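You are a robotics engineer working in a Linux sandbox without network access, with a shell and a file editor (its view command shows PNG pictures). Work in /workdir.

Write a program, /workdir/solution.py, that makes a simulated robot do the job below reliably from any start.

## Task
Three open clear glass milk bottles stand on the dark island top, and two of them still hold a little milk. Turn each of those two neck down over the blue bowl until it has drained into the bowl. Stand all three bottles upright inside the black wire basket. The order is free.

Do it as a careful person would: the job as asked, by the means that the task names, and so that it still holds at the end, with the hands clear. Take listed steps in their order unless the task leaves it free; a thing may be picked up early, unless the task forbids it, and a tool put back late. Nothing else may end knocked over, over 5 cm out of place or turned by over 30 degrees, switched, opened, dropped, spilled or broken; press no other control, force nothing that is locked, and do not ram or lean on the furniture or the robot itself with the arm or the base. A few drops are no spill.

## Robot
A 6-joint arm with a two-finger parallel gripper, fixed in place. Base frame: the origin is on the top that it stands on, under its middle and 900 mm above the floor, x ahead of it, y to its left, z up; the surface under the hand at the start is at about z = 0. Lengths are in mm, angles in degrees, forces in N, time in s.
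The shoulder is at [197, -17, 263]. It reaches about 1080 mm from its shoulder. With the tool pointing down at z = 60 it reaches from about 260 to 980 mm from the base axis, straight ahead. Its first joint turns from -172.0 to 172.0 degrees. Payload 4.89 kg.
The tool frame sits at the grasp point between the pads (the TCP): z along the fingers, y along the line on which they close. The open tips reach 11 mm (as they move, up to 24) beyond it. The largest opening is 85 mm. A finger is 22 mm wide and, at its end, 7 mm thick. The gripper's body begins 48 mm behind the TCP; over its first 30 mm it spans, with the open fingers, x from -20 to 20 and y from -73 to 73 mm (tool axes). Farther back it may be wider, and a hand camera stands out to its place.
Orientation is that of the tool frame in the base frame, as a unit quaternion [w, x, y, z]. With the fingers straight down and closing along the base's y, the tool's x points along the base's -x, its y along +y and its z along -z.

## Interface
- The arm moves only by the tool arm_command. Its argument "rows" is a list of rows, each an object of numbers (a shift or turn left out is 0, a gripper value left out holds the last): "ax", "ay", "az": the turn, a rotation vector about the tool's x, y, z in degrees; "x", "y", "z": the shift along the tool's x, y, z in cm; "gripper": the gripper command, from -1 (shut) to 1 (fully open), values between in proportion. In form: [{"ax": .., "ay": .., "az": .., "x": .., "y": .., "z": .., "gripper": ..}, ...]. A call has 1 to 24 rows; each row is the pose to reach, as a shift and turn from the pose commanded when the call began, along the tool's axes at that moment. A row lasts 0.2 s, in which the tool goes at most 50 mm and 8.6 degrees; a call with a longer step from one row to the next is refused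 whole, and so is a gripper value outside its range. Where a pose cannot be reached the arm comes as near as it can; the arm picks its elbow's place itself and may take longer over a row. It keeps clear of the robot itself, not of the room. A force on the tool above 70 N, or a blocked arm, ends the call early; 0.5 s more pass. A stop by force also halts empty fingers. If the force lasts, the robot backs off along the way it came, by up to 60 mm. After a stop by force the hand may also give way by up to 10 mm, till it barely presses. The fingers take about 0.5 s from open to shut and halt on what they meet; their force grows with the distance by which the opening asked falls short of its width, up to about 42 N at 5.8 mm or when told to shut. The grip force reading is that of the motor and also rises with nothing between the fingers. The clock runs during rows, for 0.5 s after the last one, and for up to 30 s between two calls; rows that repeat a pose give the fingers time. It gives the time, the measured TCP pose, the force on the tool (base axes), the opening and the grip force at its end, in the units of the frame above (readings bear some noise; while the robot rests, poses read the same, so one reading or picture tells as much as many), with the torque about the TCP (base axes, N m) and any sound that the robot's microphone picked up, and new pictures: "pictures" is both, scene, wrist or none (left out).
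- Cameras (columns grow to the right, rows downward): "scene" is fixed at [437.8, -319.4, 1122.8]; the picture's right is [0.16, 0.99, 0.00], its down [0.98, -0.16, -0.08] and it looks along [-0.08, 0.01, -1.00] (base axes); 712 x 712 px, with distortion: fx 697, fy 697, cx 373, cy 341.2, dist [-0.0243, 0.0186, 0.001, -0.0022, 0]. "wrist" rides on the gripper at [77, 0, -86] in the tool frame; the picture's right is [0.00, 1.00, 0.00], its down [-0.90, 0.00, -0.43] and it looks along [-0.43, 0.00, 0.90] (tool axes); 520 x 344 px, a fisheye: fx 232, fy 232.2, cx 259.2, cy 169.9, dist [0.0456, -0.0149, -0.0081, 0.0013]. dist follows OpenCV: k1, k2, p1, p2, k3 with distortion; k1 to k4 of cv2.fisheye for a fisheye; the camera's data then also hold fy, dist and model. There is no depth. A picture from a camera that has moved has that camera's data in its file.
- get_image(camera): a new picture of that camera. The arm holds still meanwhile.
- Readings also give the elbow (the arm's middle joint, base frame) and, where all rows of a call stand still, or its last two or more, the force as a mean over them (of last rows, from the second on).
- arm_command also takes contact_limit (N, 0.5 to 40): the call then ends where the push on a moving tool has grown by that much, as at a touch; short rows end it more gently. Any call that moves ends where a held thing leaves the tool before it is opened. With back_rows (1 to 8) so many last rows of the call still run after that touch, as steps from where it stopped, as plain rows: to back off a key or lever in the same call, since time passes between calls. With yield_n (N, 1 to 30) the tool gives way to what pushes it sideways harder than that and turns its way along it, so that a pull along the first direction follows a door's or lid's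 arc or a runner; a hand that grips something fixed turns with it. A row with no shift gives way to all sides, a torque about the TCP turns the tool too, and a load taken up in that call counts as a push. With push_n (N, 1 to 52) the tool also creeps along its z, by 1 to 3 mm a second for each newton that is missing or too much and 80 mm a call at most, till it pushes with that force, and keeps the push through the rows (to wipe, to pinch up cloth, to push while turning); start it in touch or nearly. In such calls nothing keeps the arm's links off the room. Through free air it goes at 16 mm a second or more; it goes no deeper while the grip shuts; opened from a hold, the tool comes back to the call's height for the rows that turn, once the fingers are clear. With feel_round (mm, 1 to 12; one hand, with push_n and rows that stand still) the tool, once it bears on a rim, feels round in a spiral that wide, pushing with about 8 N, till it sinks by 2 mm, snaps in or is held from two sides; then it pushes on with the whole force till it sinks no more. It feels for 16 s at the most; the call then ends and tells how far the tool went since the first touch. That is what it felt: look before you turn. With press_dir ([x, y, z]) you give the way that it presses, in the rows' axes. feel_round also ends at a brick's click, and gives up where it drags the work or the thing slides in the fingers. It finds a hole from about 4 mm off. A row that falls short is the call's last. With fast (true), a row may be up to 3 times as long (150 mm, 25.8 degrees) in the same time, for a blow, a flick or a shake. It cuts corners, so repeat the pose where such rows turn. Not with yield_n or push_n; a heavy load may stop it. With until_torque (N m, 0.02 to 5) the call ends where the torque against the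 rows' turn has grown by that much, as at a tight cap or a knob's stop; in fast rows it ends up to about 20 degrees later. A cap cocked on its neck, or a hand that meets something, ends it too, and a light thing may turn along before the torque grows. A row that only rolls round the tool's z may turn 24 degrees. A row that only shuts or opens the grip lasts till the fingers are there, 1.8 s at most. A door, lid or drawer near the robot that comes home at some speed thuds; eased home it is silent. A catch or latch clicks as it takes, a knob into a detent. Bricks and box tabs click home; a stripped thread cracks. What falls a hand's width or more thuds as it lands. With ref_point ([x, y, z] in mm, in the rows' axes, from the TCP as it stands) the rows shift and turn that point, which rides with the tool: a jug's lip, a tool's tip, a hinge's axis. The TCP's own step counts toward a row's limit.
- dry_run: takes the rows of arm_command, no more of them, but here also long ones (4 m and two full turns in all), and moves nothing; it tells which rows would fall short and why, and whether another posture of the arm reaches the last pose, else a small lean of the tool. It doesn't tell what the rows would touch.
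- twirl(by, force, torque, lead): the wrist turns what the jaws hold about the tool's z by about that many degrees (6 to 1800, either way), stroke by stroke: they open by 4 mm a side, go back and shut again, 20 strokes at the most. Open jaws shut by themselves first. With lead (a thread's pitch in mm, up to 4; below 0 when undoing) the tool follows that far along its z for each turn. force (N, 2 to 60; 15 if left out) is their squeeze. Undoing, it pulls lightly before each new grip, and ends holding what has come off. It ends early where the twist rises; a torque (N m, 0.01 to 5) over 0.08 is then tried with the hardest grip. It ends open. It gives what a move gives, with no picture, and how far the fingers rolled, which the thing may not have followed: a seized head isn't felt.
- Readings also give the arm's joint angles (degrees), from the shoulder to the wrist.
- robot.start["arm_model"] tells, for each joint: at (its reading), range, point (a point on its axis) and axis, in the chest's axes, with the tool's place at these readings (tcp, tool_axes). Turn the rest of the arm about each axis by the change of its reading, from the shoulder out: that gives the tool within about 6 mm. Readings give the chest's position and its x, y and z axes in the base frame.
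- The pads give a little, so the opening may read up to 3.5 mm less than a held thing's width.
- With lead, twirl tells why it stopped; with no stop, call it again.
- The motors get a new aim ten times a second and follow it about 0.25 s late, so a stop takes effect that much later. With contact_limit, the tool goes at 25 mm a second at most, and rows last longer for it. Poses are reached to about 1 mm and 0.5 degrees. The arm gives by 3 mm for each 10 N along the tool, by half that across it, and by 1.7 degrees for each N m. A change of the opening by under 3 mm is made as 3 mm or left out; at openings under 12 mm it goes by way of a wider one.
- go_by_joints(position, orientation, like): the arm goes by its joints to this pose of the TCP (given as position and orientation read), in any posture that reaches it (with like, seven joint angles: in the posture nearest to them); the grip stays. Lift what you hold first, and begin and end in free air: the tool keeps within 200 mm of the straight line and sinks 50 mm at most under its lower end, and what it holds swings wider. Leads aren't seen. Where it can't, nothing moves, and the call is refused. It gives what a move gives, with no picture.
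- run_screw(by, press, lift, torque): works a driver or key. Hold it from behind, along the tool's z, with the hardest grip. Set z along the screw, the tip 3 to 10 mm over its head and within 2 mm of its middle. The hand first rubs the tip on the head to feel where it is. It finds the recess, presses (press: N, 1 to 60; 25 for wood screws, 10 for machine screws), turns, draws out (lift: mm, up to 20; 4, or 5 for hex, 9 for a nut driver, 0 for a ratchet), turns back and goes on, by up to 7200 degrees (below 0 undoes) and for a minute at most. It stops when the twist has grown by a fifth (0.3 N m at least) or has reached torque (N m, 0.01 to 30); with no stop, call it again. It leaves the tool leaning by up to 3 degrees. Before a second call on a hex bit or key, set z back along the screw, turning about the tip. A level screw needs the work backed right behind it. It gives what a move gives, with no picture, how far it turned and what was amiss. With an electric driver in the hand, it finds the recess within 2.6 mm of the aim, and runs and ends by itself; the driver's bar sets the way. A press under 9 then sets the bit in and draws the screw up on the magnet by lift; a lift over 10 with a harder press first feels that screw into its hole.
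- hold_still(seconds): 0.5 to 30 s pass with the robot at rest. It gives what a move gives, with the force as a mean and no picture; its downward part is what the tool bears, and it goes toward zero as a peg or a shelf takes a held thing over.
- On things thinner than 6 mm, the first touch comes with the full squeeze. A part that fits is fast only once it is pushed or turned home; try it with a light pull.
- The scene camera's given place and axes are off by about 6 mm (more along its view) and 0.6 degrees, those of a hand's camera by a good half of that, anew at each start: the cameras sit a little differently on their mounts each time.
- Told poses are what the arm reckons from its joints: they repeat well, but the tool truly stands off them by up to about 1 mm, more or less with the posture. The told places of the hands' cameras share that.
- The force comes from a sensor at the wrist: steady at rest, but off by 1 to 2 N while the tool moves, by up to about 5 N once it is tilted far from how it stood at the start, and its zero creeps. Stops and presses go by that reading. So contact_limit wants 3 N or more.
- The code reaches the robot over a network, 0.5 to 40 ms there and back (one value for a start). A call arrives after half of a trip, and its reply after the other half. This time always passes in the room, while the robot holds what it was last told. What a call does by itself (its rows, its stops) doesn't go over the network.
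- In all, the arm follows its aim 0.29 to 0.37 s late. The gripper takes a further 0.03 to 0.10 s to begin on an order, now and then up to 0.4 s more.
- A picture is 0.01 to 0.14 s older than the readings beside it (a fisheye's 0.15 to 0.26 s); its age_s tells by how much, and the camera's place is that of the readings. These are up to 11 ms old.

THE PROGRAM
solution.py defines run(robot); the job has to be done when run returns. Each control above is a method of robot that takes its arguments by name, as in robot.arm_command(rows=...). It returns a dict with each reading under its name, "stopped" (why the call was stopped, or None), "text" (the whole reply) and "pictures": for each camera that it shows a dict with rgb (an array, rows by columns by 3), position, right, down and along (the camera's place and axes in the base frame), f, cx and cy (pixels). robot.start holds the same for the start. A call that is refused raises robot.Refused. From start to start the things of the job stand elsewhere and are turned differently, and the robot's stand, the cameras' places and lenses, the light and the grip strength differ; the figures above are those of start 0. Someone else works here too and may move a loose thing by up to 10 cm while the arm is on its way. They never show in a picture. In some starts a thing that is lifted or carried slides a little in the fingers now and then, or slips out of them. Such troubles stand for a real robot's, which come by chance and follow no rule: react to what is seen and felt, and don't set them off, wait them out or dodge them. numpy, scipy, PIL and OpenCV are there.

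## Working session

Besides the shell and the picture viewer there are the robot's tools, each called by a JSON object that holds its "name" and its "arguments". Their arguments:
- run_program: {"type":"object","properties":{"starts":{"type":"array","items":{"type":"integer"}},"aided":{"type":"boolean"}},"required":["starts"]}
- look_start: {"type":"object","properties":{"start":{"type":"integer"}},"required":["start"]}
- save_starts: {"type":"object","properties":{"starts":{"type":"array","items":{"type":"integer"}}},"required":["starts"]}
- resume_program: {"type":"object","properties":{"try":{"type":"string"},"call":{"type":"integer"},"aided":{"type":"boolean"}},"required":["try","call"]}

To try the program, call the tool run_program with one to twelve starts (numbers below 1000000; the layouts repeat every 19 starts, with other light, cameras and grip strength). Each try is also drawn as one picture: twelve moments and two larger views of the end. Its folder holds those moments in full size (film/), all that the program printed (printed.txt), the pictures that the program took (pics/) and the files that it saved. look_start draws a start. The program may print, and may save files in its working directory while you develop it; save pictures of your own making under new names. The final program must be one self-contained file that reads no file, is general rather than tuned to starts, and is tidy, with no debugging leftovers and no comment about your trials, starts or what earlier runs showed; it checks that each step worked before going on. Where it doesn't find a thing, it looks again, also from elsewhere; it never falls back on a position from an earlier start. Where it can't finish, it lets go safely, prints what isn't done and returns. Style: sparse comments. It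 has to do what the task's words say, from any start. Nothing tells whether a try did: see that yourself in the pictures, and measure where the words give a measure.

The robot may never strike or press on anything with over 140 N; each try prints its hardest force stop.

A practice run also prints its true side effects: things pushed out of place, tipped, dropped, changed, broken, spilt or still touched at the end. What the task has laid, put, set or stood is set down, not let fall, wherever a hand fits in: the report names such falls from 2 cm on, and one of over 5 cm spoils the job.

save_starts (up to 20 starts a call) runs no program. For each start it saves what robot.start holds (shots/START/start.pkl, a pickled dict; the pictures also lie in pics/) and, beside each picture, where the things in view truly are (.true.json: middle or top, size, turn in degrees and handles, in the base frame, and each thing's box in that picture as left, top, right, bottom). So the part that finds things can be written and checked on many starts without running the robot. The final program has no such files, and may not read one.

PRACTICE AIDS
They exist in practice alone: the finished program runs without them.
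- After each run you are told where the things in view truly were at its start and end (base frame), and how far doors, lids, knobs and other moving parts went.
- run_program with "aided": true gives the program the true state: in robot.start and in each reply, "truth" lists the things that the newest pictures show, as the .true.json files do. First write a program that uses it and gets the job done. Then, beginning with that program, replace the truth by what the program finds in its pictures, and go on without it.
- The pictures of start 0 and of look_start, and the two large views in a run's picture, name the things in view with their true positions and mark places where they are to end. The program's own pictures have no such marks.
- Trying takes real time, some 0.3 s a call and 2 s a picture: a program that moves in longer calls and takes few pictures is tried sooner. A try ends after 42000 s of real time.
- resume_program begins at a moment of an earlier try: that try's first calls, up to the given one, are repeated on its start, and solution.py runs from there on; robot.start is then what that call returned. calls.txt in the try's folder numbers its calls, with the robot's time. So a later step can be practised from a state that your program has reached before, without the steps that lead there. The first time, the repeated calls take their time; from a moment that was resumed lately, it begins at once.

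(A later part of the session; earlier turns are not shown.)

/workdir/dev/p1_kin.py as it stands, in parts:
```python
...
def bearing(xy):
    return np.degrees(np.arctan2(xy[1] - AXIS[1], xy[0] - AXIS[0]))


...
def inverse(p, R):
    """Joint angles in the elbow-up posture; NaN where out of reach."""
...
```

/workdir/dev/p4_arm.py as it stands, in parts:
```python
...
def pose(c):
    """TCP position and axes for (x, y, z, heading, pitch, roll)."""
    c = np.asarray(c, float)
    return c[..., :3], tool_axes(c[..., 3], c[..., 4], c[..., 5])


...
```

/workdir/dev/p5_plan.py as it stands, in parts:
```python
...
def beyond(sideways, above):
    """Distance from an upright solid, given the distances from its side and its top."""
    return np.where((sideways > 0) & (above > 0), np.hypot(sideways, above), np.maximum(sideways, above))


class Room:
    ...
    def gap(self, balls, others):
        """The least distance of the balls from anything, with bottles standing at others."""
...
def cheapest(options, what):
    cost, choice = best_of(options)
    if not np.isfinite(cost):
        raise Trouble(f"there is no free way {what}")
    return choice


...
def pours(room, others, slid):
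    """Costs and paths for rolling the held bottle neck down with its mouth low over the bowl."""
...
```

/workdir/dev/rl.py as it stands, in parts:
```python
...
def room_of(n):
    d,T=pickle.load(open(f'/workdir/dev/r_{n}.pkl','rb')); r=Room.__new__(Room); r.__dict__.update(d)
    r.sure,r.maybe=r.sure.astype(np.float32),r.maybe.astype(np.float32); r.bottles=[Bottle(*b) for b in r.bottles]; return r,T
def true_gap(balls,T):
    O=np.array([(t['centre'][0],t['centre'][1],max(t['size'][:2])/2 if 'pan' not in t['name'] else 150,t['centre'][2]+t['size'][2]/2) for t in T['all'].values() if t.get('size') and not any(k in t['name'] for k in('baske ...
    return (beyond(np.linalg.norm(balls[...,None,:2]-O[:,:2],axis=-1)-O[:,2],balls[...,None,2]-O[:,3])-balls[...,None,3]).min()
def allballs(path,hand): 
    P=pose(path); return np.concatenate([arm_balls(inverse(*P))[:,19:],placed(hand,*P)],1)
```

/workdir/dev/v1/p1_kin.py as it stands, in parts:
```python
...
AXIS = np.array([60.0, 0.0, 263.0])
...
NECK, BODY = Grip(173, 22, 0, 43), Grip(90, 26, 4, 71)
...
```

```bash
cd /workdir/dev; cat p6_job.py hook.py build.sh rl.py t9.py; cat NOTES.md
```

```text
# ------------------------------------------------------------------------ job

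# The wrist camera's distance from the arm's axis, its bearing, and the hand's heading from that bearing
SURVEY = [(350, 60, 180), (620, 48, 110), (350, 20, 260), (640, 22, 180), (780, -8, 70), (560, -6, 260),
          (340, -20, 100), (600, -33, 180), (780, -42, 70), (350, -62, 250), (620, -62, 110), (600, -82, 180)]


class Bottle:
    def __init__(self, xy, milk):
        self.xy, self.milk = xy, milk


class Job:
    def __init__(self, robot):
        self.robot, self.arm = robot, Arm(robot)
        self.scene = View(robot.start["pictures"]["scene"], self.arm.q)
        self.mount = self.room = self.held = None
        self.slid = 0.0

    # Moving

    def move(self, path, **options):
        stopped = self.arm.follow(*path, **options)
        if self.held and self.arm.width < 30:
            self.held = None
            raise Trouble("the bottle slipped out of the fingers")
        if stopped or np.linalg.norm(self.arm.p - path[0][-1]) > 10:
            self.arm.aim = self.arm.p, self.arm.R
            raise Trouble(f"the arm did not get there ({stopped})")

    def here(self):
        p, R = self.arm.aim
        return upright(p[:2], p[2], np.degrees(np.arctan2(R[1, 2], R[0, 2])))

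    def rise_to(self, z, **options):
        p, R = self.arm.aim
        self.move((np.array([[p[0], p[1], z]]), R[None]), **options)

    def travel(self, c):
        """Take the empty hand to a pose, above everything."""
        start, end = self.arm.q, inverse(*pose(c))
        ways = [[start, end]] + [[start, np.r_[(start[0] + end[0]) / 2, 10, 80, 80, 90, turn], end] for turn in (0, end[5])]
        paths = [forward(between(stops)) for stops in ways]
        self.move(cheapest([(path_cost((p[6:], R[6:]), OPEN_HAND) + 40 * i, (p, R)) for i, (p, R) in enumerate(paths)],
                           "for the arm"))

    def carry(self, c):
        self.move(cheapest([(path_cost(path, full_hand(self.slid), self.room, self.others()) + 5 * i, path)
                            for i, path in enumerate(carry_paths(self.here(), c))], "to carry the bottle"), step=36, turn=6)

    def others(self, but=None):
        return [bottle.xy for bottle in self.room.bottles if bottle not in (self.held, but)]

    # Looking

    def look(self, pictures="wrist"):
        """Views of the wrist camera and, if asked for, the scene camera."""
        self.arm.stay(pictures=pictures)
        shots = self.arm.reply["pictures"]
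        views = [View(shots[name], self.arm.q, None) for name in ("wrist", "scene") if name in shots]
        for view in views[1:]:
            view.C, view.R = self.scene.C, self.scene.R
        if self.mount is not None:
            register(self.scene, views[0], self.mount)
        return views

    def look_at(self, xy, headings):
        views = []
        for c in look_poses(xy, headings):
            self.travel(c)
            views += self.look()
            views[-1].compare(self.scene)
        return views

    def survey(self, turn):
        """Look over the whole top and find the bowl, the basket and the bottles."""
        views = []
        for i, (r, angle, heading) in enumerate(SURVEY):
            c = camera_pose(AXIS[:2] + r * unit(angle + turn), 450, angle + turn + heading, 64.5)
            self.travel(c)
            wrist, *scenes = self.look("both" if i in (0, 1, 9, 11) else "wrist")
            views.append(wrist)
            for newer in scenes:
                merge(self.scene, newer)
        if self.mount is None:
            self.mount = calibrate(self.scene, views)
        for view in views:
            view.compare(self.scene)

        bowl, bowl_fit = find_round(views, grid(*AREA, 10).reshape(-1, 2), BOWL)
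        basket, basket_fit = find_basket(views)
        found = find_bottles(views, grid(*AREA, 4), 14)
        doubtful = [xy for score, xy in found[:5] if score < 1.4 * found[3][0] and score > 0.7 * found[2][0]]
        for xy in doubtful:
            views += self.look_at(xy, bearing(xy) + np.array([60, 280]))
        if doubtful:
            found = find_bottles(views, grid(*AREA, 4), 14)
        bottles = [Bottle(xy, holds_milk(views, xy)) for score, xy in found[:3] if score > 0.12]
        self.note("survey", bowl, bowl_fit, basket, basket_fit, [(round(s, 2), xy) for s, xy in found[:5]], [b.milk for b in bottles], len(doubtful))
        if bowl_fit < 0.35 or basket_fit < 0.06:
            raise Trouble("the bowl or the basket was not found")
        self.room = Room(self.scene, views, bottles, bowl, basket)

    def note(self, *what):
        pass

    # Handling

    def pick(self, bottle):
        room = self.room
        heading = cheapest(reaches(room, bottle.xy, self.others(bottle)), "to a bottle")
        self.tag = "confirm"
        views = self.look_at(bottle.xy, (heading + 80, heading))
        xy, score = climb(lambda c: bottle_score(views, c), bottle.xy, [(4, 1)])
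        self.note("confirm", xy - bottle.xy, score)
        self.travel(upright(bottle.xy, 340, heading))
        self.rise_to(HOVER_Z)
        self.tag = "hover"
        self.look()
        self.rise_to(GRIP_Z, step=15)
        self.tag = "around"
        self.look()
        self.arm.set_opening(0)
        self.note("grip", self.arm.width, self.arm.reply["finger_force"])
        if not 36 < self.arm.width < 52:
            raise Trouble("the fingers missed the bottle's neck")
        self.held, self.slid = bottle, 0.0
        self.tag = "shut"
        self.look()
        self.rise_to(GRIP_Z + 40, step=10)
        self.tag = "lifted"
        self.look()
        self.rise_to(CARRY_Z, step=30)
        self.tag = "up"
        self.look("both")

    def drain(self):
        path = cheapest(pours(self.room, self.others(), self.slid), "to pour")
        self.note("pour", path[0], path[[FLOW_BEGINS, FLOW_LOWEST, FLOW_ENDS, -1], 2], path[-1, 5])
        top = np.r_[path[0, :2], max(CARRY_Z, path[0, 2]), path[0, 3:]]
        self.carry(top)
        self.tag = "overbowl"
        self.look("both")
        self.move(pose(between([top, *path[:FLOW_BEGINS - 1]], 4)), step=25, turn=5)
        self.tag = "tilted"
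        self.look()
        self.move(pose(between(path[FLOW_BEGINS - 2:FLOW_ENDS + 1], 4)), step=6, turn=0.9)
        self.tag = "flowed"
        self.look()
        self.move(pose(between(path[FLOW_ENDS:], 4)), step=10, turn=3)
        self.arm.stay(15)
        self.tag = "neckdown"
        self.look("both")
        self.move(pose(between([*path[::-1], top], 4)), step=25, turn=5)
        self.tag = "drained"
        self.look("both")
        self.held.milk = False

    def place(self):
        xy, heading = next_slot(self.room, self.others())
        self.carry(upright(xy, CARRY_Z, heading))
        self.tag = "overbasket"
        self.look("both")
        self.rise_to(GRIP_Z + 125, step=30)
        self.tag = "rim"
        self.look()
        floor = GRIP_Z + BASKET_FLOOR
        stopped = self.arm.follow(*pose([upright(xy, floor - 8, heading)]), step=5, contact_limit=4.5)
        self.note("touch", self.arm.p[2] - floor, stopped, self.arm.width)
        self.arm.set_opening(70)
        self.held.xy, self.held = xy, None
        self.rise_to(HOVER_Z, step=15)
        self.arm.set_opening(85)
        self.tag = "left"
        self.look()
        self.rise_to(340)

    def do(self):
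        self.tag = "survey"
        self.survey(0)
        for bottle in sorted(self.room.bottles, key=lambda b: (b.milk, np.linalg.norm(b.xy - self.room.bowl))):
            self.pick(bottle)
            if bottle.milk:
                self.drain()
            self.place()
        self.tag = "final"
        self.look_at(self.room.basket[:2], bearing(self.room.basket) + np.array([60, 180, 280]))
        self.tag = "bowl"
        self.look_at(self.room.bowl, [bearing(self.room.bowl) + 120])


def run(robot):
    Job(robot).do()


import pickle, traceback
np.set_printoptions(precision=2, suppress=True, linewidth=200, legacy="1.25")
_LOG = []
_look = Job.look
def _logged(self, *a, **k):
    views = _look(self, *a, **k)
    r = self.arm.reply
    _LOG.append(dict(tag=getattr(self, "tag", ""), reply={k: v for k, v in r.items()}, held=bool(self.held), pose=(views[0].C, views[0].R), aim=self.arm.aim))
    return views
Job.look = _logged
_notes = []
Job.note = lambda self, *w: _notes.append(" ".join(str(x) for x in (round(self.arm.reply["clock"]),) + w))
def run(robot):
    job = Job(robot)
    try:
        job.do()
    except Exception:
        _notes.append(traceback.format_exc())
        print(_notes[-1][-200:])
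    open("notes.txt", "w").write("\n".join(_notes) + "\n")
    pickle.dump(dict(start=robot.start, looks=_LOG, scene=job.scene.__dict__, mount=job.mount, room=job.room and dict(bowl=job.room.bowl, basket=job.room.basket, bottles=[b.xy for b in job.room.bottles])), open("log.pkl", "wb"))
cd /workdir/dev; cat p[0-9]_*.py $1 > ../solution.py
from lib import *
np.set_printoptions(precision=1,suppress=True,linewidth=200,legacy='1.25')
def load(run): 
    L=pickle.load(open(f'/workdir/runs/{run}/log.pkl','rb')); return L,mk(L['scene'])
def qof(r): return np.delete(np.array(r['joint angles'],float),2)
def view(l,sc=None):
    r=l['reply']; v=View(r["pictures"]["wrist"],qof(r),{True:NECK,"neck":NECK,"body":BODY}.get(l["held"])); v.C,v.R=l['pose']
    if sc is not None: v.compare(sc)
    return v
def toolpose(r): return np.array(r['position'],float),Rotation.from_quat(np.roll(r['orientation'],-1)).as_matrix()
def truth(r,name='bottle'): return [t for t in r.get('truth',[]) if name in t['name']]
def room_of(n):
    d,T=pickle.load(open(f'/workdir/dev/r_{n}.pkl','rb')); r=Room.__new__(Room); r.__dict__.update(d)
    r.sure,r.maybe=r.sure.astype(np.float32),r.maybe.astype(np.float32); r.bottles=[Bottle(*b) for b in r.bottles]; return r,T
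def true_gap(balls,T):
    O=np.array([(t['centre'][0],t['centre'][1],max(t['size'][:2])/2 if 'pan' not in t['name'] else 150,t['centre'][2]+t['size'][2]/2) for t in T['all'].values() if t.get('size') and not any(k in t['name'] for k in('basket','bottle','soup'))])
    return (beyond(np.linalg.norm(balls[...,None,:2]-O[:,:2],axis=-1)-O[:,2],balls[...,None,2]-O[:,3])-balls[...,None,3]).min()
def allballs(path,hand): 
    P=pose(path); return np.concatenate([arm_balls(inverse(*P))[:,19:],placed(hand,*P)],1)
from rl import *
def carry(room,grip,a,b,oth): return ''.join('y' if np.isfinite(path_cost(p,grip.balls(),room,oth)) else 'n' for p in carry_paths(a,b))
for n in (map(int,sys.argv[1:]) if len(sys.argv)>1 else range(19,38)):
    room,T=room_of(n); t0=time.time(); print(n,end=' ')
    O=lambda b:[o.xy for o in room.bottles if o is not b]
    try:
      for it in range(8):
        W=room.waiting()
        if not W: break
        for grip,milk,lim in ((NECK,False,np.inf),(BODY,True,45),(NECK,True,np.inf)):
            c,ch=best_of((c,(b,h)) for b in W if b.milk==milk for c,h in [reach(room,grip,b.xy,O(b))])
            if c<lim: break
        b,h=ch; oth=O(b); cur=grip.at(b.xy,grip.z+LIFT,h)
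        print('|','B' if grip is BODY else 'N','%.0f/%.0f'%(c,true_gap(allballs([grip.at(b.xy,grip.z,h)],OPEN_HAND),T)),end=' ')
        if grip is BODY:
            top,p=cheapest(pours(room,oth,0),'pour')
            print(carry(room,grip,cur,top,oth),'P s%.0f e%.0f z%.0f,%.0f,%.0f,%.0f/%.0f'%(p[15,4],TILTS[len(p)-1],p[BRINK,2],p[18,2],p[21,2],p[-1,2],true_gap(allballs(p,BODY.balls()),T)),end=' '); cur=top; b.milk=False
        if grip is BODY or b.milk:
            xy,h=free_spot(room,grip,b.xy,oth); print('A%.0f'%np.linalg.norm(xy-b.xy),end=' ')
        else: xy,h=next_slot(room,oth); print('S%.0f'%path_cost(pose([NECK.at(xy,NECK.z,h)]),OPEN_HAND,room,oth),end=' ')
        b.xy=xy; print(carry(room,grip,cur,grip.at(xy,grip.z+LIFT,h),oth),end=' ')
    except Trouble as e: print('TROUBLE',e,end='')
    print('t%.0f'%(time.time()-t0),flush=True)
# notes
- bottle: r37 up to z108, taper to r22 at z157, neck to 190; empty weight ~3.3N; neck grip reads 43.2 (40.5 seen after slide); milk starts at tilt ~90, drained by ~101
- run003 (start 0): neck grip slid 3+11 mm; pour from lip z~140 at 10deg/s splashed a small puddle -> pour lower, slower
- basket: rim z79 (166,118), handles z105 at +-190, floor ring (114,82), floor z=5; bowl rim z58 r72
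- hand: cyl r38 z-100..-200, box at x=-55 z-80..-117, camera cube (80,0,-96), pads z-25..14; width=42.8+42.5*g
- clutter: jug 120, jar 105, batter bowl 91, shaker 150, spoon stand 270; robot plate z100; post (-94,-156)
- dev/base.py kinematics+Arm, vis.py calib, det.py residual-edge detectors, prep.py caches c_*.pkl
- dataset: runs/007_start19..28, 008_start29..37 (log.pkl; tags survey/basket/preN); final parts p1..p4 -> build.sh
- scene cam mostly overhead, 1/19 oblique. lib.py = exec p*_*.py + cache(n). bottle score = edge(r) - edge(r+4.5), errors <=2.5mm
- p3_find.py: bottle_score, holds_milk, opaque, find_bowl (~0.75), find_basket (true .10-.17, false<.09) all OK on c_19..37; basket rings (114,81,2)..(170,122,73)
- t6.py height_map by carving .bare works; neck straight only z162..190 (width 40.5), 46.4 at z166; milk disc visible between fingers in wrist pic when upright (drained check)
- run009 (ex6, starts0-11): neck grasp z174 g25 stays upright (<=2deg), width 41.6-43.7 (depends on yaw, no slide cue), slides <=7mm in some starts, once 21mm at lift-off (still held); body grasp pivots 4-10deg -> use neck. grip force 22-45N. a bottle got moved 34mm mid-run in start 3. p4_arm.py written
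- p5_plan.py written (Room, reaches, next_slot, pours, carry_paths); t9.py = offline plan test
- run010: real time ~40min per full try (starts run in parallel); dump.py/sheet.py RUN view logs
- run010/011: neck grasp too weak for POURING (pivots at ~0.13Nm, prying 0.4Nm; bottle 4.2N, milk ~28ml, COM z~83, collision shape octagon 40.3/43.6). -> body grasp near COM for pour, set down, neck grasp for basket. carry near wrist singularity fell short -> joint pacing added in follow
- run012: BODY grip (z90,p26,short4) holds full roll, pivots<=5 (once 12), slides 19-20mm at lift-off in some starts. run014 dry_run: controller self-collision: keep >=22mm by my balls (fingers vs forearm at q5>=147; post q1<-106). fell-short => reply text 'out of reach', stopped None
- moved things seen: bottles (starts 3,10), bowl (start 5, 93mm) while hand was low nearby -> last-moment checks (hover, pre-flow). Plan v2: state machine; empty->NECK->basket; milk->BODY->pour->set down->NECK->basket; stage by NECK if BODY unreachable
```

View /workdir/start0/pics/000_scene.png

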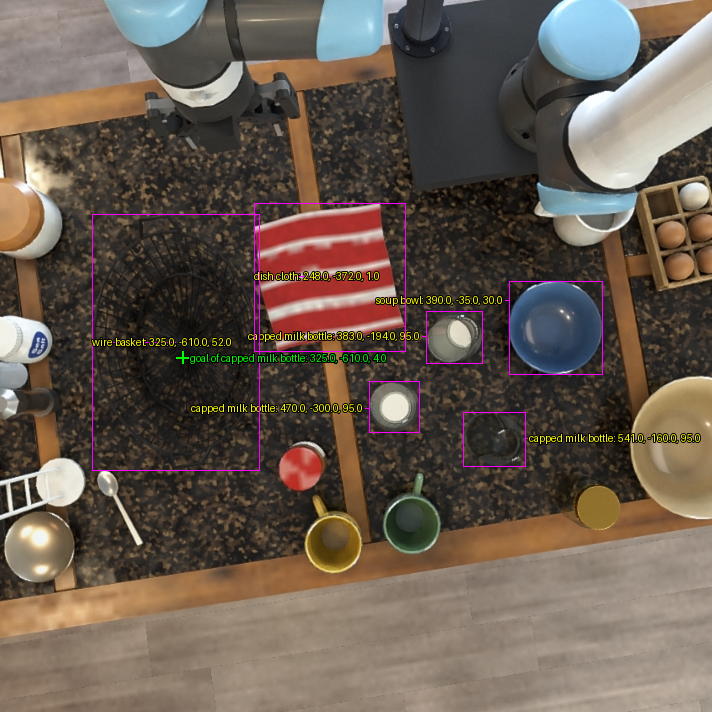

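```bash
cd /workdir/dev; time python t9.py; cat lib.py mkrooms.py dump.py sheet.py; ls ../runs | tr '\n' ' '; df -h /workdir | tail -1
```

```text
19 | N 4/89 S0 yyyyy | B 2/42 yyyyy P s31 e145 z172,172,176,266/46 A0 yyyyy | N 1/79 S5 yyyyy | B 0/53 yyyyy P s22 e145 z112,112,124,172/43 A0 yyyyy | N 0/115 S4 ynnny t9
20 | N 19/85 S1 yyyyy | B 0/71 yyyyy P s12 e145 z124,108,120,172/10 A0 yyyyy | N 0/86 S4 yyyyy | B 1/35 yyyyy P s12 e145 z124,108,120,172/10 A0 yyyyy | N 0/67 S11 yyyyy t9
21 | N 2/92 S0 yyyyy | B 0/84 yyyyy P s12 e145 z124,108,120,172/33 A0 yyyyy | N 0/138 S6 yyyyy | B 2/65 yyyyy P s12 e145 z124,108,120,172/33 A0 yyyyy | N 0/84 S10 nnnnn t9
22 | N 5/68 S5 yyyyy | B 0/52 yyyyy P s12 e145 z124,112,120,172/29 A0 yyyyy | N 0/87 S5 yyyyy | B 0/63 yyyyy P s12 e145 z124,108,120,172/31 A0 yyyyy | N 0/124 S31 ynnny t9
23 | N 3/87 S0 yyyyy | B 2/57 yyyyy P s12 e145 z124,108,120,172/26 A0 yyyyy | N 0/75 S6 yyyyy | N 1/57 A58 yyyyy | B 1/35 yyyyy P s12 e145 z124,108,120,172/26 A0 yyyyy | N 1/76 S17 ynnnn t9
24 | N 0/83 S8 ynnny | B 2/39 yyyyy P s31 e145 z184,168,168,172/37 A0 yyyyy | N 1/70 S35 ynnnn | B 0/65 yyyyy P s12 e145 z124,108,120,172/20 A0 yyyyy | N 0/125 S20 ynnnn t8
25 | N 0/93 S1 yyyyy | B 2/60 yyyyy P s12 e145 z124,108,120,172/0 A0 yyyyy | N 0/128 S6 yyyyy | B 2/45 yyyyy P s12 e145 z124,108,120,172/0 A0 yyyyy | N 1/69 S25 ynnny t8
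26 | N 2/82 S1 yyyyy | B 2/27 yyyyy P s31 e145 z180,152,144,172/1 A0 yyyyy | N 1/67 S6 yyyyy | B 1/75 yyyyy P s12 e145 z124,108,120,172/0 A0 yyyyy | N 0/114 S25 ynyny t8
27 | N 40/46 S0 yyyyy | B 1/57 yyyyy P s31 e145 z112,112,124,222/-1 A0 yyyyy | N 0/91 S5 yyyyy | B 3/45 yyyyy P s12 e145 z124,108,120,172/3 A0 yyyyy | N 1/87 S0 yyyyy t8
28 | N 5/71 S8 ynnny | B 1/45 yyyyy P s31 e145 z152,136,136,266/3 A0 yyyyy | N 0/78 S31 ynnnn | B 7/33 yyyyy P s12 e145 z124,108,120,172/3 A0 yyyyy | N 2/58 TROUBLE there is no free way into the baskett8
29 | N 2/90 S1 yyyyy | B 2/44 yyyyy P s12 e145 z124,108,120,172/0 A0 yyyyy | N 2/152 S43 yyyyy | B 3/31 yyyyy P s12 e145 z124,108,120,172/0 A0 yyyyy | N 1/61 S12 nnnnn t9
30 | N 2/85 S1 yyyyy | B 0/81 yyyyy P s12 e145 z124,108,120,172/3 A0 yyyyy | N 0/115 S5 yyyyy | B 2/68 yyyyy P s12 e145 z124,108,120,172/3 A0 yyyyy | N 0/75 S27 ynnny t8
31 | N 1/69 S2 yyyyy | B 2/69 yyyyy P s12 e145 z124,108,120,172/3 A0 yyyyy | N 1/170 S33 yyyyy | B 11/57 yyyyy P s12 e145 z124,108,120,172/3 A0 yyyyy | N 0/80 S13 ynnnn t8
32 | N 2/91 S2 yyyyy | B 0/99 yyyyy P s12 e145 z124,108,120,172/3 A0 yyyyy | N 0/149 S5 yyyyy | B 5/38 yyyyy P s12 e145 z124,108,120,172/3 A0 yyyyy | N 2/87 S29 ynnny t8
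33 | N 17/68 S2 yyyyy | B 2/69 yyyyy P s22 e145 z112,112,124,196/49 A0 yyyyy | N 0/120 S48 yyyyy | B 0/98 yyyyy P s12 e145 z124,108,120,172/31 A0 yyyyy | N 0/118 S25 ynyny t8
34 | N 0/94 S2 yyyyy | B 1/50 yyyyy P s12 e145 z124,108,120,172/3 A0 yyyyy | N 0/92 S5 yyyyy | B 1/35 yyyyy P s12 e145 z124,108,120,172/3 A0 yyyyy | N 1/94 S25 ynnny t8
35 | N 7/62 S0 yyyyy | B 0/114 yyyyy P s12 e145 z124,108,120,172/32 A0 yyyyy | N 0/120 S0 yyyyy | B 2/38 yyyyy P s12 e145 z124,108,120,172/32 A0 yyyyy | N 2/81 S2 yyyyy t7
36 | N 2/81 S0 yyyyy | B 1/96 yyyyy P s22 e145 z112,112,132,172/13 A0 yyyyy | N 1/108 S6 yyyyy | B 1/46 yyyyy P s22 e145 z112,112,132,172/13 A0 yyyyy | N 1/83 S13 ynnnn t7
37 | N 1/80 S0 yyyyy | B 0/128 yyyyy P s12 e145 z124,108,120,172/14 A0 yyyyy | N 0/132 S0 yyyyy | B 1/41 yyyyy P s12 e145 z124,108,120,172/14 A0 yyyyy | N 1/94 S11 yyyyy t7
import glob,os,pickle,time,sys
exec(''.join(open(f).read() for f in sorted(glob.glob('/workdir/dev/p[0-9]_*.py'))))
def mk(d):
    v=View.__new__(View); v.__dict__.update(d); return v
def cache(n,compare=True):
    s,W,T=pickle.load(open(f'/workdir/dev/c_{n}.pkl','rb')); s=mk(s); W=[(g,mk(v)) for g,v in W]
    if compare:
        for g,v in W: v.compare(s)
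    return s,W,T
from lib import *
for n in range(19,38):
    s,W,T=cache(n); V=[v for g,v in W if g=='survey']
    bright = s.rgb.max(-1)[s.mask > 0]; s.level = np.median(bright[bright < np.percentile(bright, 10) + 100])
    B=[Bottle(xy,bool(holds_milk(V,xy))) for xy in T['bottles']]
    r=Room(s,V,B,T['bowl'],T['basket'])
    d=dict(r.__dict__); d['bottles']=[(b.xy,b.milk) for b in B]; d['sure']=r.sure.astype(np.float16); d['maybe']=r.maybe.astype(np.float16)
    pickle.dump((d,T),open(f'r_{n}.pkl','wb'))
import sys,pickle,numpy as np
from scipy.spatial.transform import Rotation
np.set_printoptions(precision=1,suppress=True,linewidth=200)
L=pickle.load(open(f'/workdir/runs/{sys.argv[1]}/log.pkl','rb'))
for i,l in enumerate(L['looks']):
    r=l['reply']
    if l['tag']=='survey': continue
    p=np.array(r['position']);R=Rotation.from_quat(np.roll(r['orientation'],-1)).as_matrix()
    b=[t for t in r.get('truth',[]) if 'bottle' in t.get('name','')]
    s=''
    if b:
        t=min(b,key=lambda t:np.linalg.norm(np.array(t['centre'])-p)); d=(np.array(t['centre'])-p)@R
        s=f"{d} {np.linalg.norm(d):.1f} tilt {t['tilt']}"
    print(i,l['tag'],round(r['clock']),p,r['gripper_width'],r['finger_force'],np.array(r['ft_force']),np.round(np.array(r['moment'])@R*100),s)
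import sys,pickle,numpy as np,cv2
from scipy.spatial.transform import Rotation
run=sys.argv[1]; tags=sys.argv[2].split(',') if len(sys.argv)>2 and sys.argv[2]!='-' else None
lo,hi=(int(sys.argv[3]),int(sys.argv[4])) if len(sys.argv)>4 else (0,999)
L=pickle.load(open(f'/workdir/runs/{run}/log.pkl','rb'))
ims=[]
for i,l in enumerate(L['looks']):
    if not lo<=i<=hi: continue
    if tags and l['tag'] not in tags: continue
    if not tags and l['tag'] in('survey',): continue
    r=l['reply']; im=np.ascontiguousarray(r['pictures']['wrist']['rgb'][...,::-1])
    cv2.putText(im,f"{i} {l['tag']} w{r['gripper_width']} t{r['clock']:.0f}",(5,18),0,0.6,(0,255,255),2)
    ims.append(im)
while len(ims)%3: ims.append(0*ims[0])
cv2.imwrite('/workdir/dev/a.png',np.vstack([np.hstack(ims[i:i+3]) for i in range(0,len(ims),3)]))
002_start0 003_start0 004_start0 005_start0 006_start0 006_start1 006_start14 006_start16 006_start4 006_start8 007_start19 007_start20 007_start21 007_start22 007_start23 007_start24 007_start25 007_start26 007_start27 007_start28 008_start29 008_start30 008_start31 008_start32 008_start33 008_start34 008_start35 008_start36 008_start37 009_start0 009_start1 009_start10 009_start11 009_start2 009_start3 009_start4 009_start5 009_start6 009_start7 009_start8 009_start9 010_start0 010_start1 011_start1 011_start10 011_start11 011_start3 011_start5 012_start1 012_start11 012_start3 012_start4 012_start5 013_start3 014_start0 014_start1 /dev/vda        252G  4.0G   78G   5% /
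real	2m36.922s
user	2m36.770s
sys	0m0.196s
```

```bash
cd /workdir/dev; cat > t14.py <<'EOF'
from rl import *
for n in range(19,38):
    room,T=room_of(n)
    print(n,'basket',room.basket,'r%.0f b%.0f'%(np.linalg.norm(room.basket[:2]-AXIS[:2]),bearing(room.basket)),'bowl',room.bowl,'r%.0f'%np.linalg.norm(room.bowl-AXIS[:2]),[(b.xy.round().tolist(),b.milk) for b in room.bottles])
room,T=room_of(25)
for k,t in T['all'].items(): print(k,t['name'],t['centre'],t.get('size'))
for n in (20,25,27,29,30):
    room,T=room_of(n)
    top,p=cheapest(pours(room,[],0),'pour')
    balls=allballs(p,BODY.balls())
    out=[]
    for t in T['all'].values():
        if t.get('size') and not any(k in t['name'] for k in('basket','bottle','soup')):
            g=true_gap(balls,dict(all={0:t}))
            if g<25: out.append((t['name'],round(g),t['centre'],t['size']))
    print(n,p[0],out)
EOF
python t14.py
```

```text
19 basket [ 325. -610. -180.] r665 b-67 bowl [390. -35.] r332 [([383.0, -194.0], True), ([470.0, -300.0], True), ([541.0, -160.0], False)]
20 basket [ 575. -248. -141.] r572 b-26 bowl [205. 347.] r376 [([270.0, 184.0], True), ([498.0, 139.0], True), ([454.0, 274.0], False)]
21 basket [ 337. -646. -179.] r703 b-67 bowl [397.  15.] r337 [([381.0, -118.0], True), ([409.0, -353.0], True), ([569.0, -180.0], False)]
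22 basket [ 325. -610. -180.] r665 b-67 bowl [381. -21.] r322 [([346.0, -218.0], True), ([406.0, -309.0], True), ([657.0, -136.0], False)]
23 basket [ 325. -660. -180.] r711 b-68 bowl [ 416. -195.] r406 [([568.0, -66.0], True), ([427.0, -400.0], True), ([591.0, -181.0], False)]
24 basket [ 237. -668. -178.] r691 b-75 bowl [381. -30.] r322 [([400.0, -200.0], True), ([470.0, -350.0], True), ([513.0, -123.0], False)]
25 basket [ 325. -560. -180.] r620 b-65 bowl [390. 100.] r345 [([400.0, -100.0], True), ([470.0, -250.0], True), ([494.0, -31.0], False)]
26 basket [ 325. -560. -180.] r620 b-65 bowl [390. 100.] r345 [([455.0, -68.0], True), ([492.0, -237.0], True), ([581.0, -86.0], False)]
27 basket [ 447. -659. -177.] r764 b-60 bowl [390.  50.] r334 [([558.0, -136.0], True), ([403.0, -385.0], True), ([527.0, -39.0], False)]
28 basket [ 254. -647.  178.] r675 b-73 bowl [390.  50.] r334 [([549.0, -45.0], True), ([420.0, -322.0], True), ([635.0, -161.0], False)]
29 basket [ 325. -560. -180.] r620 b-65 bowl [390. 100.] r345 [([420.0, -144.0], True), ([480.0, -282.0], True), ([530.0, -80.0], False)]
30 basket [ 325. -610. -180.] r665 b-67 bowl [390.  50.] r334 [([375.0, -85.0], True), ([421.0, -340.0], True), ([581.0, -136.0], False)]
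31 basket [ 325. -610. -180.] r665 b-67 bowl [390.  50.] r334 [([363.0, -219.0], True), ([439.0, -356.0], True), ([540.0, -88.0], False)]
32 basket [ 325. -610. -180.] r665 b-67 bowl [367.  50.] r311 [([307.0, -210.0], True), ([501.0, -314.0], True), ([530.0, -130.0], False)]
33 basket [ 325. -560. -180.] r620 b-65 bowl [396.  61.] r341 [([316.0, -98.0], True), ([416.0, -112.0], True), ([691.0, -103.0], False)]
34 basket [ 325. -610. -180.] r665 b-67 bowl [390.  50.] r334 [([348.0, -71.0], True), ([489.0, -247.0], True), ([485.0, -70.0], False)]
35 basket [ 802. -343. -135.] r817 b-25 bowl [400. 136.] r366 [([441.0, -78.0], True), ([710.0, -57.0], True), ([703.0, 236.0], False)]
36 basket [ 325. -660. -180.] r711 b-68 bowl [390.   0.] r330 [([372.0, -165.0], True), ([472.0, -322.0], True), ([627.0, -175.0], False)]
37 basket [ 715. -445. -140.] r792 b-34 bowl [394. 156.] r369 [([380.0, -154.0], True), ([677.0, -11.0], True), ([609.0, 161.0], False)]
('capped milk bottle', (40.0, -10.0, 10.0)) capped milk bottle [400.0, -100.0, 95.0] [74.0, 74.0, 190.0]
('soup bowl', (39.0, 10.0, 3.0)) soup bowl [390.0, 100.0, 30.0] [144.0, 137.0, 59.0]
('capped milk bottle', (47.0, -25.0, 10.0)) capped milk bottle [470.0, -250.0, 95.0] [74.0, 74.0, 190.0]
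('capped milk bottle', (49.0, -3.0, 10.0)) capped milk bottle [494.0, -31.0, 95.0] [74.0, 74.0, 190.0]
('jar lid', (66.0, 2.0, 10.0)) jar lid [660.0, 20.0, 99.0] [63.0, 62.0, 15.0]
('egg', (32.0, 23.0, 4.0)) egg [324.0, 233.0, 36.0] [43.0, 43.0, 56.0]
('milk jug', (22.0, 8.0, 6.0)) milk jug [216.0, 79.0, 60.0] [139.0, 96.0, 120.0]
('batter bowl', (60.0, 19.0, 5.0)) batter bowl [600.0, 190.0, 46.0] [210.0, 200.0, 91.0]
('egg', (27.0, 23.0, 4.0)) egg [272.0, 229.0, 36.0] [43.0, 43.0, 56.0]
('egg', (32.0, 28.0, 4.0)) egg [320.0, 285.0, 36.0] [43.0, 43.0, 56.0]
('empty jar', (66.0, 2.0, 5.0)) empty jar [660.0, 20.0, 52.0] [74.0, 74.0, 103.0]
('egg', (27.0, 28.0, 4.0)) egg [268.0, 281.0, 36.0] [43.0, 43.0, 56.0]
('small egg rack', (27.0, 26.0, 2.0)) small egg rack [270.0, 255.0, 18.0] [164.0, 112.0, 36.0]
('egg', (22.0, 28.0, 4.0)) egg [216.0, 277.0, 36.0] [43.0, 43.0, 56.0]
('omelette pan', (47.0, 48.0, 4.0)) omelette pan [470.0, 480.0, 43.0] [400.0, 280.0, 85.0]
('breakfast cup', (63.0, -24.0, 3.0)) breakfast cup [634.0, -244.0, 33.0] [120.0, 82.0, 66.0]
('breakfast cup', (64.0, -37.0, 3.0)) breakfast cup [643.0, -374.0, 33.0] [120.0, 82.0, 66.0]
('dish cloth', (25.0, -32.0, 0.0)) dish cloth [248.0, -322.0, 1.0] None
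('preserve jar', (54.0, -40.0, 5.0)) preserve jar [540.0, -400.0, 46.0] [68.0, 68.0, 92.0]
('spoon stand', (51.0, -79.0, 14.0)) spoon stand [511.0, -790.0, 135.0] [76.0, 76.0, 270.0]
('teaspoon', (57.0, -70.0, 0.0)) teaspoon [566.0, -700.0, 3.0] [131.0, 29.0, 6.0]
('pepper mill top', (38.0, -80.0, 12.0)) pepper mill top [381.0, -800.0, 118.0] None
('wire basket', (32.0, -56.0, 5.0)) wire basket [325.0, -560.0, 52.0] [380.0, 233.0, 105.0]
('spoon rest', (60.0, -83.0, 1.0)) spoon rest [605.0, -830.0, 9.0] [110.0, 105.0, 19.0]
('salt jar lid', (28.0, -81.0, 10.0)) salt jar lid [281.0, -810.0, 99.0] [60.0, 59.0, 15.0]
('salt shaker lid', (33.0, -84.0, 13.0)) salt shaker lid [331.0, -845.0, 130.0] [48.0, 48.0, 40.0]
('pepper mill', (38.0, -80.0, 5.0)) pepper mill [381.0, -800.0, 50.0] [46.0, 46.0, 100.0]
('salt jar', (28.0, -81.0, 5.0)) salt jar [281.0, -810.0, 52.0] [70.0, 70.0, 103.0]
('salt shaker', (33.0, -84.0, 6.0)) salt shaker [331.0, -845.0, 55.0] [44.0, 44.0, 110.0]
('sugar pot lid', (9.0, -79.0, 8.0)) sugar pot lid [92.0, -790.0, 78.0] [112.0, 112.0, 32.0]
('sugar pot', (9.0, -79.0, 3.0)) sugar pot [92.0, -790.0, 34.0] [114.0, 109.0, 68.0]
20 [209.8 339.6 205.  217.3  26.    0. ] [('milk jug', 10, [97.0, 208.0, 60.0], [139.0, 96.0, 120.0])]
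25 [387.3  91.6 205.  166.9  26.    0. ] [('milk jug', 0, [216.0, 79.0, 60.0], [139.0, 96.0, 120.0])]
27 [387.6  41.5 205.  168.6  26.    0. ] [('milk jug', 3, [216.0, 29.0, 60.0], [139.0, 96.0, 120.0])]
29 [387.3  91.6 205.  166.9  26.    0. ] [('milk jug', 0, [216.0, 79.0, 60.0], [139.0, 96.0, 120.0])]
30 [387.6  41.5 205.  168.6  26.    0. ] [('milk jug', 3, [216.0, 29.0, 60.0], [139.0, 96.0, 120.0])]
```

```bash
cd /workdir/dev; cat > t14.py <<'EOF'
from rl import *
for n in (25,27):
    room,T=room_of(n)
    top,p=cheapest(pours(room,[],0),'pour')
    balls=allballs(p,BODY.balls())
    t=[t for t in T['all'].values() if t['name']=='milk jug'][0]
    print(t)
    g=beyond(np.linalg.norm(balls[...,:2]-t['centre'][:2],axis=-1)-69.5,balls[...,2]-120)-balls[...,3]
    i,j=np.unravel_index(g.argmin(),g.shape); print(i,j,balls.shape,balls[i,j],p[i],inverse(*pose(p[i])))
    print(p[::3])
    print(room.gap(balls,[]))
EOF
python t14.py
```

```text
{'name': 'milk jug', 'centre': [216.0, 79.0, 60.0], 'size': [139.0, 96.0, 120.0], 'yaw': -100.0, 'tilt': 0, 'foot_top_z': [0.0, 120.0]}
23 45 (30, 50, 4) [307.6  27.8 137.2  39. ] [315.3  29.8 136.  166.9  12.  125.8] [-18.8  34.  113.8  69.8  95.6 124.6]
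[[387.3  91.6 205.  166.9  26.    0. ]
 [373.9  68.  195.2 166.9  22.5  16. ]
 [359.4  47.3 177.5 166.9  19.   31.7]
 [345.5  30.4 128.  166.9  15.5  47.1]
 [333.8  18.3 128.  166.9  12.   62.3]
 [326.5  10.7 120.  166.9  12.   79. ]
 [320.6  10.8 108.  166.9  12.   96. ]
 [316.6  19.2 120.  166.9  12.  113.5]
 [316.1  35.6 144.  166.9  11.  131.4]
 [321.5  58.  164.  166.9   8.  149.7]]
[40.  34.4 33.3 32.6 28.4 29.3 25.1 20.9 18.  17.7 22.8 19.  15.3 14.4 12.1 12.  12.3 14.8 13.1 11.1 14.9 11.  11.3 11.8 12.7 13.9 11.6 13.7 12.3 11.4]
{'name': 'milk jug', 'centre': [216.0, 29.0, 60.0], 'size': [139.0, 96.0, 120.0], 'yaw': -100.0, 'tilt': 0, 'foot_top_z': [0.0, 120.0]}
23 45 (30, 50, 4) [309.8 -24.7 137.2  39. ] [317.5 -22.5 136.  168.6  12.  125.8] [-23.8  34.6 112.4  69.3 102.1 123.1]
[[387.6  41.5 205.  168.6  26.    0. ]
 [374.9  17.5 195.2 168.6  22.5  16. ]
 [361.   -3.7 177.5 168.6  19.   31.7]
 [347.6 -20.9 128.  168.6  15.5  47.1]
 [336.3 -33.3 128.  168.6  12.   62.3]
 [329.2 -41.2 120.  168.6  12.   79. ]
 [323.3 -41.3 108.  168.6  12.   96. ]
 [319.1 -33.  120.  168.6  12.  113.5]
 [318.1 -16.7 144.  168.6  11.  131.4]
 [322.8   5.9 164.  168.6   8.  149.7]]
[40.  34.4 33.3 32.6 28.4 29.3 25.1 20.9 18.  17.7 22.8 19.  15.3 14.4 12.1 12.  12.3 14.8 13.1 11.1 14.9 11.  11.3 11.8 12.7 13.9 11.6 13.7 12.3 11.4]
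```

```bash
cd /workdir/dev; python dump.py 012_start4 | head -40; python sheet.py 012_start4 - 12 20; cat ex8.py | head -70
```

```text
0 hover 147 [ 589.7 -184.9  239.8] 85.1 0.0 [ 2.1 -1.  -1.6] [35. 17. -1.] [-128.3    0.5   67.3] 144.9 tilt 0
1 around 153 [ 590.  -185.1   89.9] 85.1 0.1 [ 2.8 -0.6 -1. ] [45.  4. -2.] [6.4 0.1 1.5] 6.6 tilt 0
2 shut 155 [ 590.  -185.4   90.1] 71.3 44.8 [ 2.5 -1.1 -0.7] [37.  5.  1.] [6.4 0.  1.9] 6.7 tilt 0
3 lift 158 [ 590.3 -185.5  119.8] 71.3 44.9 [ 2.6 -0.7 -5.7] [39. 20.  1.] [ 6.7 -0.3  1.8] 6.9 tilt 0
4 p20 165 [ 589.2 -184.9  429.8] 71.3 45.1 [ 1.7 -1.1 -5.2] [27. 19.  2.] [6.6 0.4 2. ] 6.9 tilt 20
5 r90 173 [ 589.9 -184.2  430.2] 71.3 44.8 [ 2.3 -1.4 -5.8] [-21.  39.   2.] [ 6.5 -0.3  2.2] 6.8 tilt 79
6 r165 183 [ 589.4 -184.6  429.9] 71.3 44.7 [ 2.6 -0.7 -6. ] [-46.  -7.   2.] [ 6.9 -0.3  1.5] 7.1 tilt 141
7 back 192 [ 590.  -184.6  429.7] 71.3 44.7 [ 1.9 -1.4 -5.2] [32. 18. -1.] [ 6.8 -0.   1.9] 7.1 tilt 0
8 left 204 [ 590.5 -185.4  240.4] 85.1 0.1 [ 2.8 -1.  -2.2] [43. 21.  0.] [-128.6   -0.5   67.9] 145.5 tilt 0
9 hover 210 [ 590.2 -185.3  240.2] 85.1 0.0 [ 2.  -1.  -1.4] [35. 13. -0.] [-128.7   -0.4   67.3] 145.3 tilt 0
10 around 215 [ 590.1 -184.7   90.1] 85.1 0.0 [ 2.5 -0.9 -1.5] [41. 13. -1.] [6.1 0.1 1.3] 6.2 tilt 0
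11 shut 217 [ 590.3 -185.1   90.3] 71.3 44.6 [ 3.1 -1.2 -1.8] [37. 23.  1.] [ 6.5 -0.5  2.6] 7.0 tilt 0
12 lift 220 [ 590.3 -185.1  119.6] 71.3 44.7 [ 1.2 -0.9 -5.6] [20. 20. -1.] [-10.4  -0.3   9.7] 14.2 tilt 0
13 p20 227 [ 590.  -185.6  430.3] 71.3 44.6 [ 1.9 -1.6 -5.3] [32. 27.  1.] [-10.2   0.   10. ] 14.3 tilt 20
14 r90 235 [ 590.2 -185.4  429.9] 69.7 44.6 [ 2.6 -1.3 -5.1] [-8. 47.  8.] [-10.1  -0.5  10.1] 14.3 tilt 78
15 r165 245 [ 590.2 -185.   430.2] 69.7 44.8 [ 2.9 -0.9 -5.8] [-48.   1.   5.] [-10.3  -0.5  10.5] 14.7 tilt 140
16 back 254 [ 590.4 -185.1  430. ] 69.7 44.4 [ 3.  -1.  -5.1] [50. 10. -1.] [-10.7  -0.3   9.9] 14.6 tilt 2
17 left 264 [ 590.1 -185.8  239.7] 85.1 0.2 [ 2.2 -1.5 -2.3] [36. 28.  1.] [-126.7   -1.9   70.4] 144.9 tilt 0
18 hover 270 [ 589.  -182.3  239.6] 85.1 0.0 [ 2.5 -0.8 -1.3] [40.  9. -2.] [-128.    -0.3   67.4] 144.7 tilt 0
19 around 276 [ 589.2 -182.4   79.9] 85.1 0.0 [ 1.3 -1.3 -1.5] [25. 16. -1.] [15.5 -0.8 -2.7] 15.7 tilt 0
20 shut 278 [ 588.9 -182.2   80.1] 68.8 43.7 [ 2.  -1.6 -1.4] [32.  6. -0.] [15.9  0.1 -1.5] 15.9 tilt 0
21 lift 281 [ 589.1 -181.7  109.6] 68.8 44.5 [ 0.8 -1.8 -5.4] [21. 23. -3.] [16.1  0.1 -2.2] 16.2 tilt 0
22 p20 288 [ 589.  -182.6  430. ] 68.8 44.6 [ 1.6 -1.3 -4.9] [27. 13. -0.] [15.8  0.4 -1.3] 15.9 tilt 20
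23 r90 296 [ 589.1 -182.6  429.7] 68.8 44.4 [ 1.9 -1.9 -4.9] [-12.  37.   0.] [16.3 -0.8 -2.2] 16.5 tilt 79
24 r165 306 [ 589.1 -182.4  429.7] 68.8 44.1 [ 3.1 -1.5 -5.5] [-52.  -1.   2.] [16.9  0.4 -1.8] 17.0 tilt 141
25 back 315 [ 588.6 -182.5  429.4] 68.8 44.5 [ 1.4 -1.7 -5.3] [29. 19. -0.] [15.3  0.7 -1.8] 15.5 tilt 0
26 left 327 [ 589.5 -182.8  240.1] 85.1 0.0 [ 1.8 -1.3 -2. ] [34. 21.  1.] [-127.6   -0.    69.4] 145.2 tilt 0
27 hover 333 [ 590.7 -181.6  240. ] 85.1 0.0 [ 1.7 -1.2 -1.4] [31. 15. -2.] [-128.2    0.2   67.9] 145.1 tilt 0
28 around 338 [ 590.6 -181.   100.3] 85.1 0.0 [ 1.9 -0.8 -1.7] [32. 16. -1.] [-2.9  0.5  6.1] 6.8 tilt 0
29 shut 341 [ 590.7 -181.2  100.4] 70.4 44.4 [ 2.1 -0.5 -1.3] [40. 35.  4.] [-3.1 -0.6  6.1] 6.8 tilt 0
30 lift 343 [ 590.6 -181.3  129.9] 70.4 44.4 [ 1.2 -1.3 -5.6] [25. 24.  2.] [-2.5 -0.5  6. ] 6.5 tilt 0
31 p20 350 [ 591.1 -182.2  429.8] 69.1 39.6 [ 1.1 -1.5 -4.2] [22. 17.  0.] [-3.2 -0.6  6.4] 7.1 tilt 20
32 r90 358 [ 591.4 -182.3  430.5] 69.1 39.5 [ 2.1 -1.  -5.1] [-11.  37.   8.] [-2.6 -1.   6. ] 6.6 tilt 79
33 r165 368 [ 591.6 -182.3  429.7] 68.0 43.6 [ 2.8 -0.9 -6.1] [-52.  -7.   4.] [-2.7 -0.1  7.3] 7.8 tilt 140
34 back 377 [ 591.5 -182.   430. ] 68.0 43.9 [ 2.1 -1.3 -5.2] [38. 16. -1.] [-3.2 -0.6  7.1] 7.8 tilt 1
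35 left 389 [ 590.2 -181.4  240.1] 85.1 0.1 [ 1.2 -0.6 -2. ] [21. 17.  1.] [-127.2   -0.6   70.3] 145.3 tilt 0
36 hover 395 [ 592.6 -171.7  240.1] 85.1 0.0 [ 2.  -1.2 -1.1] [35.  8. -2.] [-131.7   -0.6   60.9] 145.1 tilt 0
37 around 400 [ 592.8 -171.5   89.8] 85.1 0.0 [ 1.9 -1.7 -1.9] [36. 20. -2.] [ 3.4 -0.8 -4.9] 6.0 tilt 0
38 shut 403 [ 592.7 -171.5   89.8] 70.7 44.4 [ 1.4 -1.1 -0.8] [34. 12. -5.] [ 3.6  0.2 -4.6] 5.8 tilt 0
39 lift 405 [ 592.  -171.6  119.6] 70.7 44.7 [ 2.  -1.6 -5.5] [35. 24. -1.] [ 3.7 -0.1 -4.7] 6.0 tilt 0
import pickle, traceback
np.set_printoptions(precision=1, suppress=True, linewidth=200, legacy="1.25")
def run(robot):
    job = Job(robot); A = job.arm; out = []; log = []
    def st(tag):
        A.stay(pictures='wrist'); log.append(dict(tag=tag, reply=A.reply, held=None, pose=None, grip=(G.z, G.pitch, G.short)))
        t = min([t for t in A.reply['truth'] if 'bottle' in t['name'] and 'centre' in t], key=lambda t: np.linalg.norm(np.array(t['centre']) - A.p))
        d = A.R.T @ (np.array(t['centre']) - A.p) - G.on_axis(95, 0)
        out.append(f"{tag}:[{d @ G.ahead:.0f},{d[1]:.0f},{d @ G.up:.0f}] w{A.width} t{t['tilt'] - np.degrees(np.arccos(np.clip((A.R @ G.up)[2],-1,1))):.0f}" + (f" yaw{(t['yaw']-h)%45:.0f} f{A.reply['finger_force']}" if tag in ('shut',) else ''))
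        return np.array(t['centre'])
    try:
        job.survey(0); room = job.room
        b = [b for b in room.bottles if not b.milk][0]
        for k, (z, g, s) in enumerate(((90, 26, 4), (90, 26, 4), (80, 26, 4), (100, 26, 4), (90, 26, -3), (90, 32, 4), (90, 15, 0), (80, 26, -3))):
            G = Grip(z, g, s, 71)
            others = job.others(b)
            opts = []
            for (cost, h), side in itertools.product(reaches(room, G, b.xy, others), (1, -1)):
                top = G.at(b.xy, 430, h)
                stops = [top + [0, 0, 0, 0, 20, 0], top, top + [0, 0, 0, 0, 0, 90 * side], top + [0, 0, 0, 0, 0, 130 * side], top + [0, 0, 0, 0, 10 - g, 165 * side]]
                if cost < 60:
                    opts.append((cost + 10 * np.random.rand() + path_cost(pose(between(stops, 8)), G.balls(), room, others), h, stops))
            cost, h, stops = min(opts, key=lambda o: o[0], default=(np.inf, 0, 0))
            if not np.isfinite(cost):
                out.append(f"\nskip {z} {g}"); continue
            out.append(f"\nz{z} g{g} s{s} h{h:.0f}")
            job.travel(stops[1]); job.rise_to(240); b.xy = st('hover')[:2]; out.pop()
            A.follow(*pose([G.at(b.xy, 240, h)])); job.rise_to(z, step=15); st('around'); out.pop(); A.set_opening(0); st('shut')
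            job.rise_to(z + 30, step=8); st('lift')
            job.rise_to(430, step=25)
            A.follow(*pose(between(stops[1::-1], 6)), turn=4); st('p20')
            A.follow(*pose(between(stops[:3], 6)), turn=4); st('r90')
            A.follow(*pose(between(stops[2:], 6)), turn=3); A.stay(8); st('r165')
            A.follow(*pose(between(stops[:0:-1], 6)), turn=5); st('back')
            if A.width < 55: break
            A.follow(*pose([G.at(b.xy, z + 35, h)]), step=25)
            A.follow(*pose([G.at(b.xy, z - 10, h)]), step=4, contact_limit=4.5); out.append(f"touch{A.p[2] - z:.0f}"); A.set_opening(85); job.rise_to(240, step=15)
            c = st('left'); out.pop(); out.append(f"moved{np.linalg.norm(c[:2] - b.xy):.0f}"); b.xy = c[:2]; job.rise_to(400)
            if abs(c[2] - 95) > 3: break
    except Exception:
        out.append(traceback.format_exc()[-200:])
    open('notes.txt', 'w').write(' '.join(out) + '\n'); pickle.dump(dict(looks=log), open('log.pkl', 'wb'))
```

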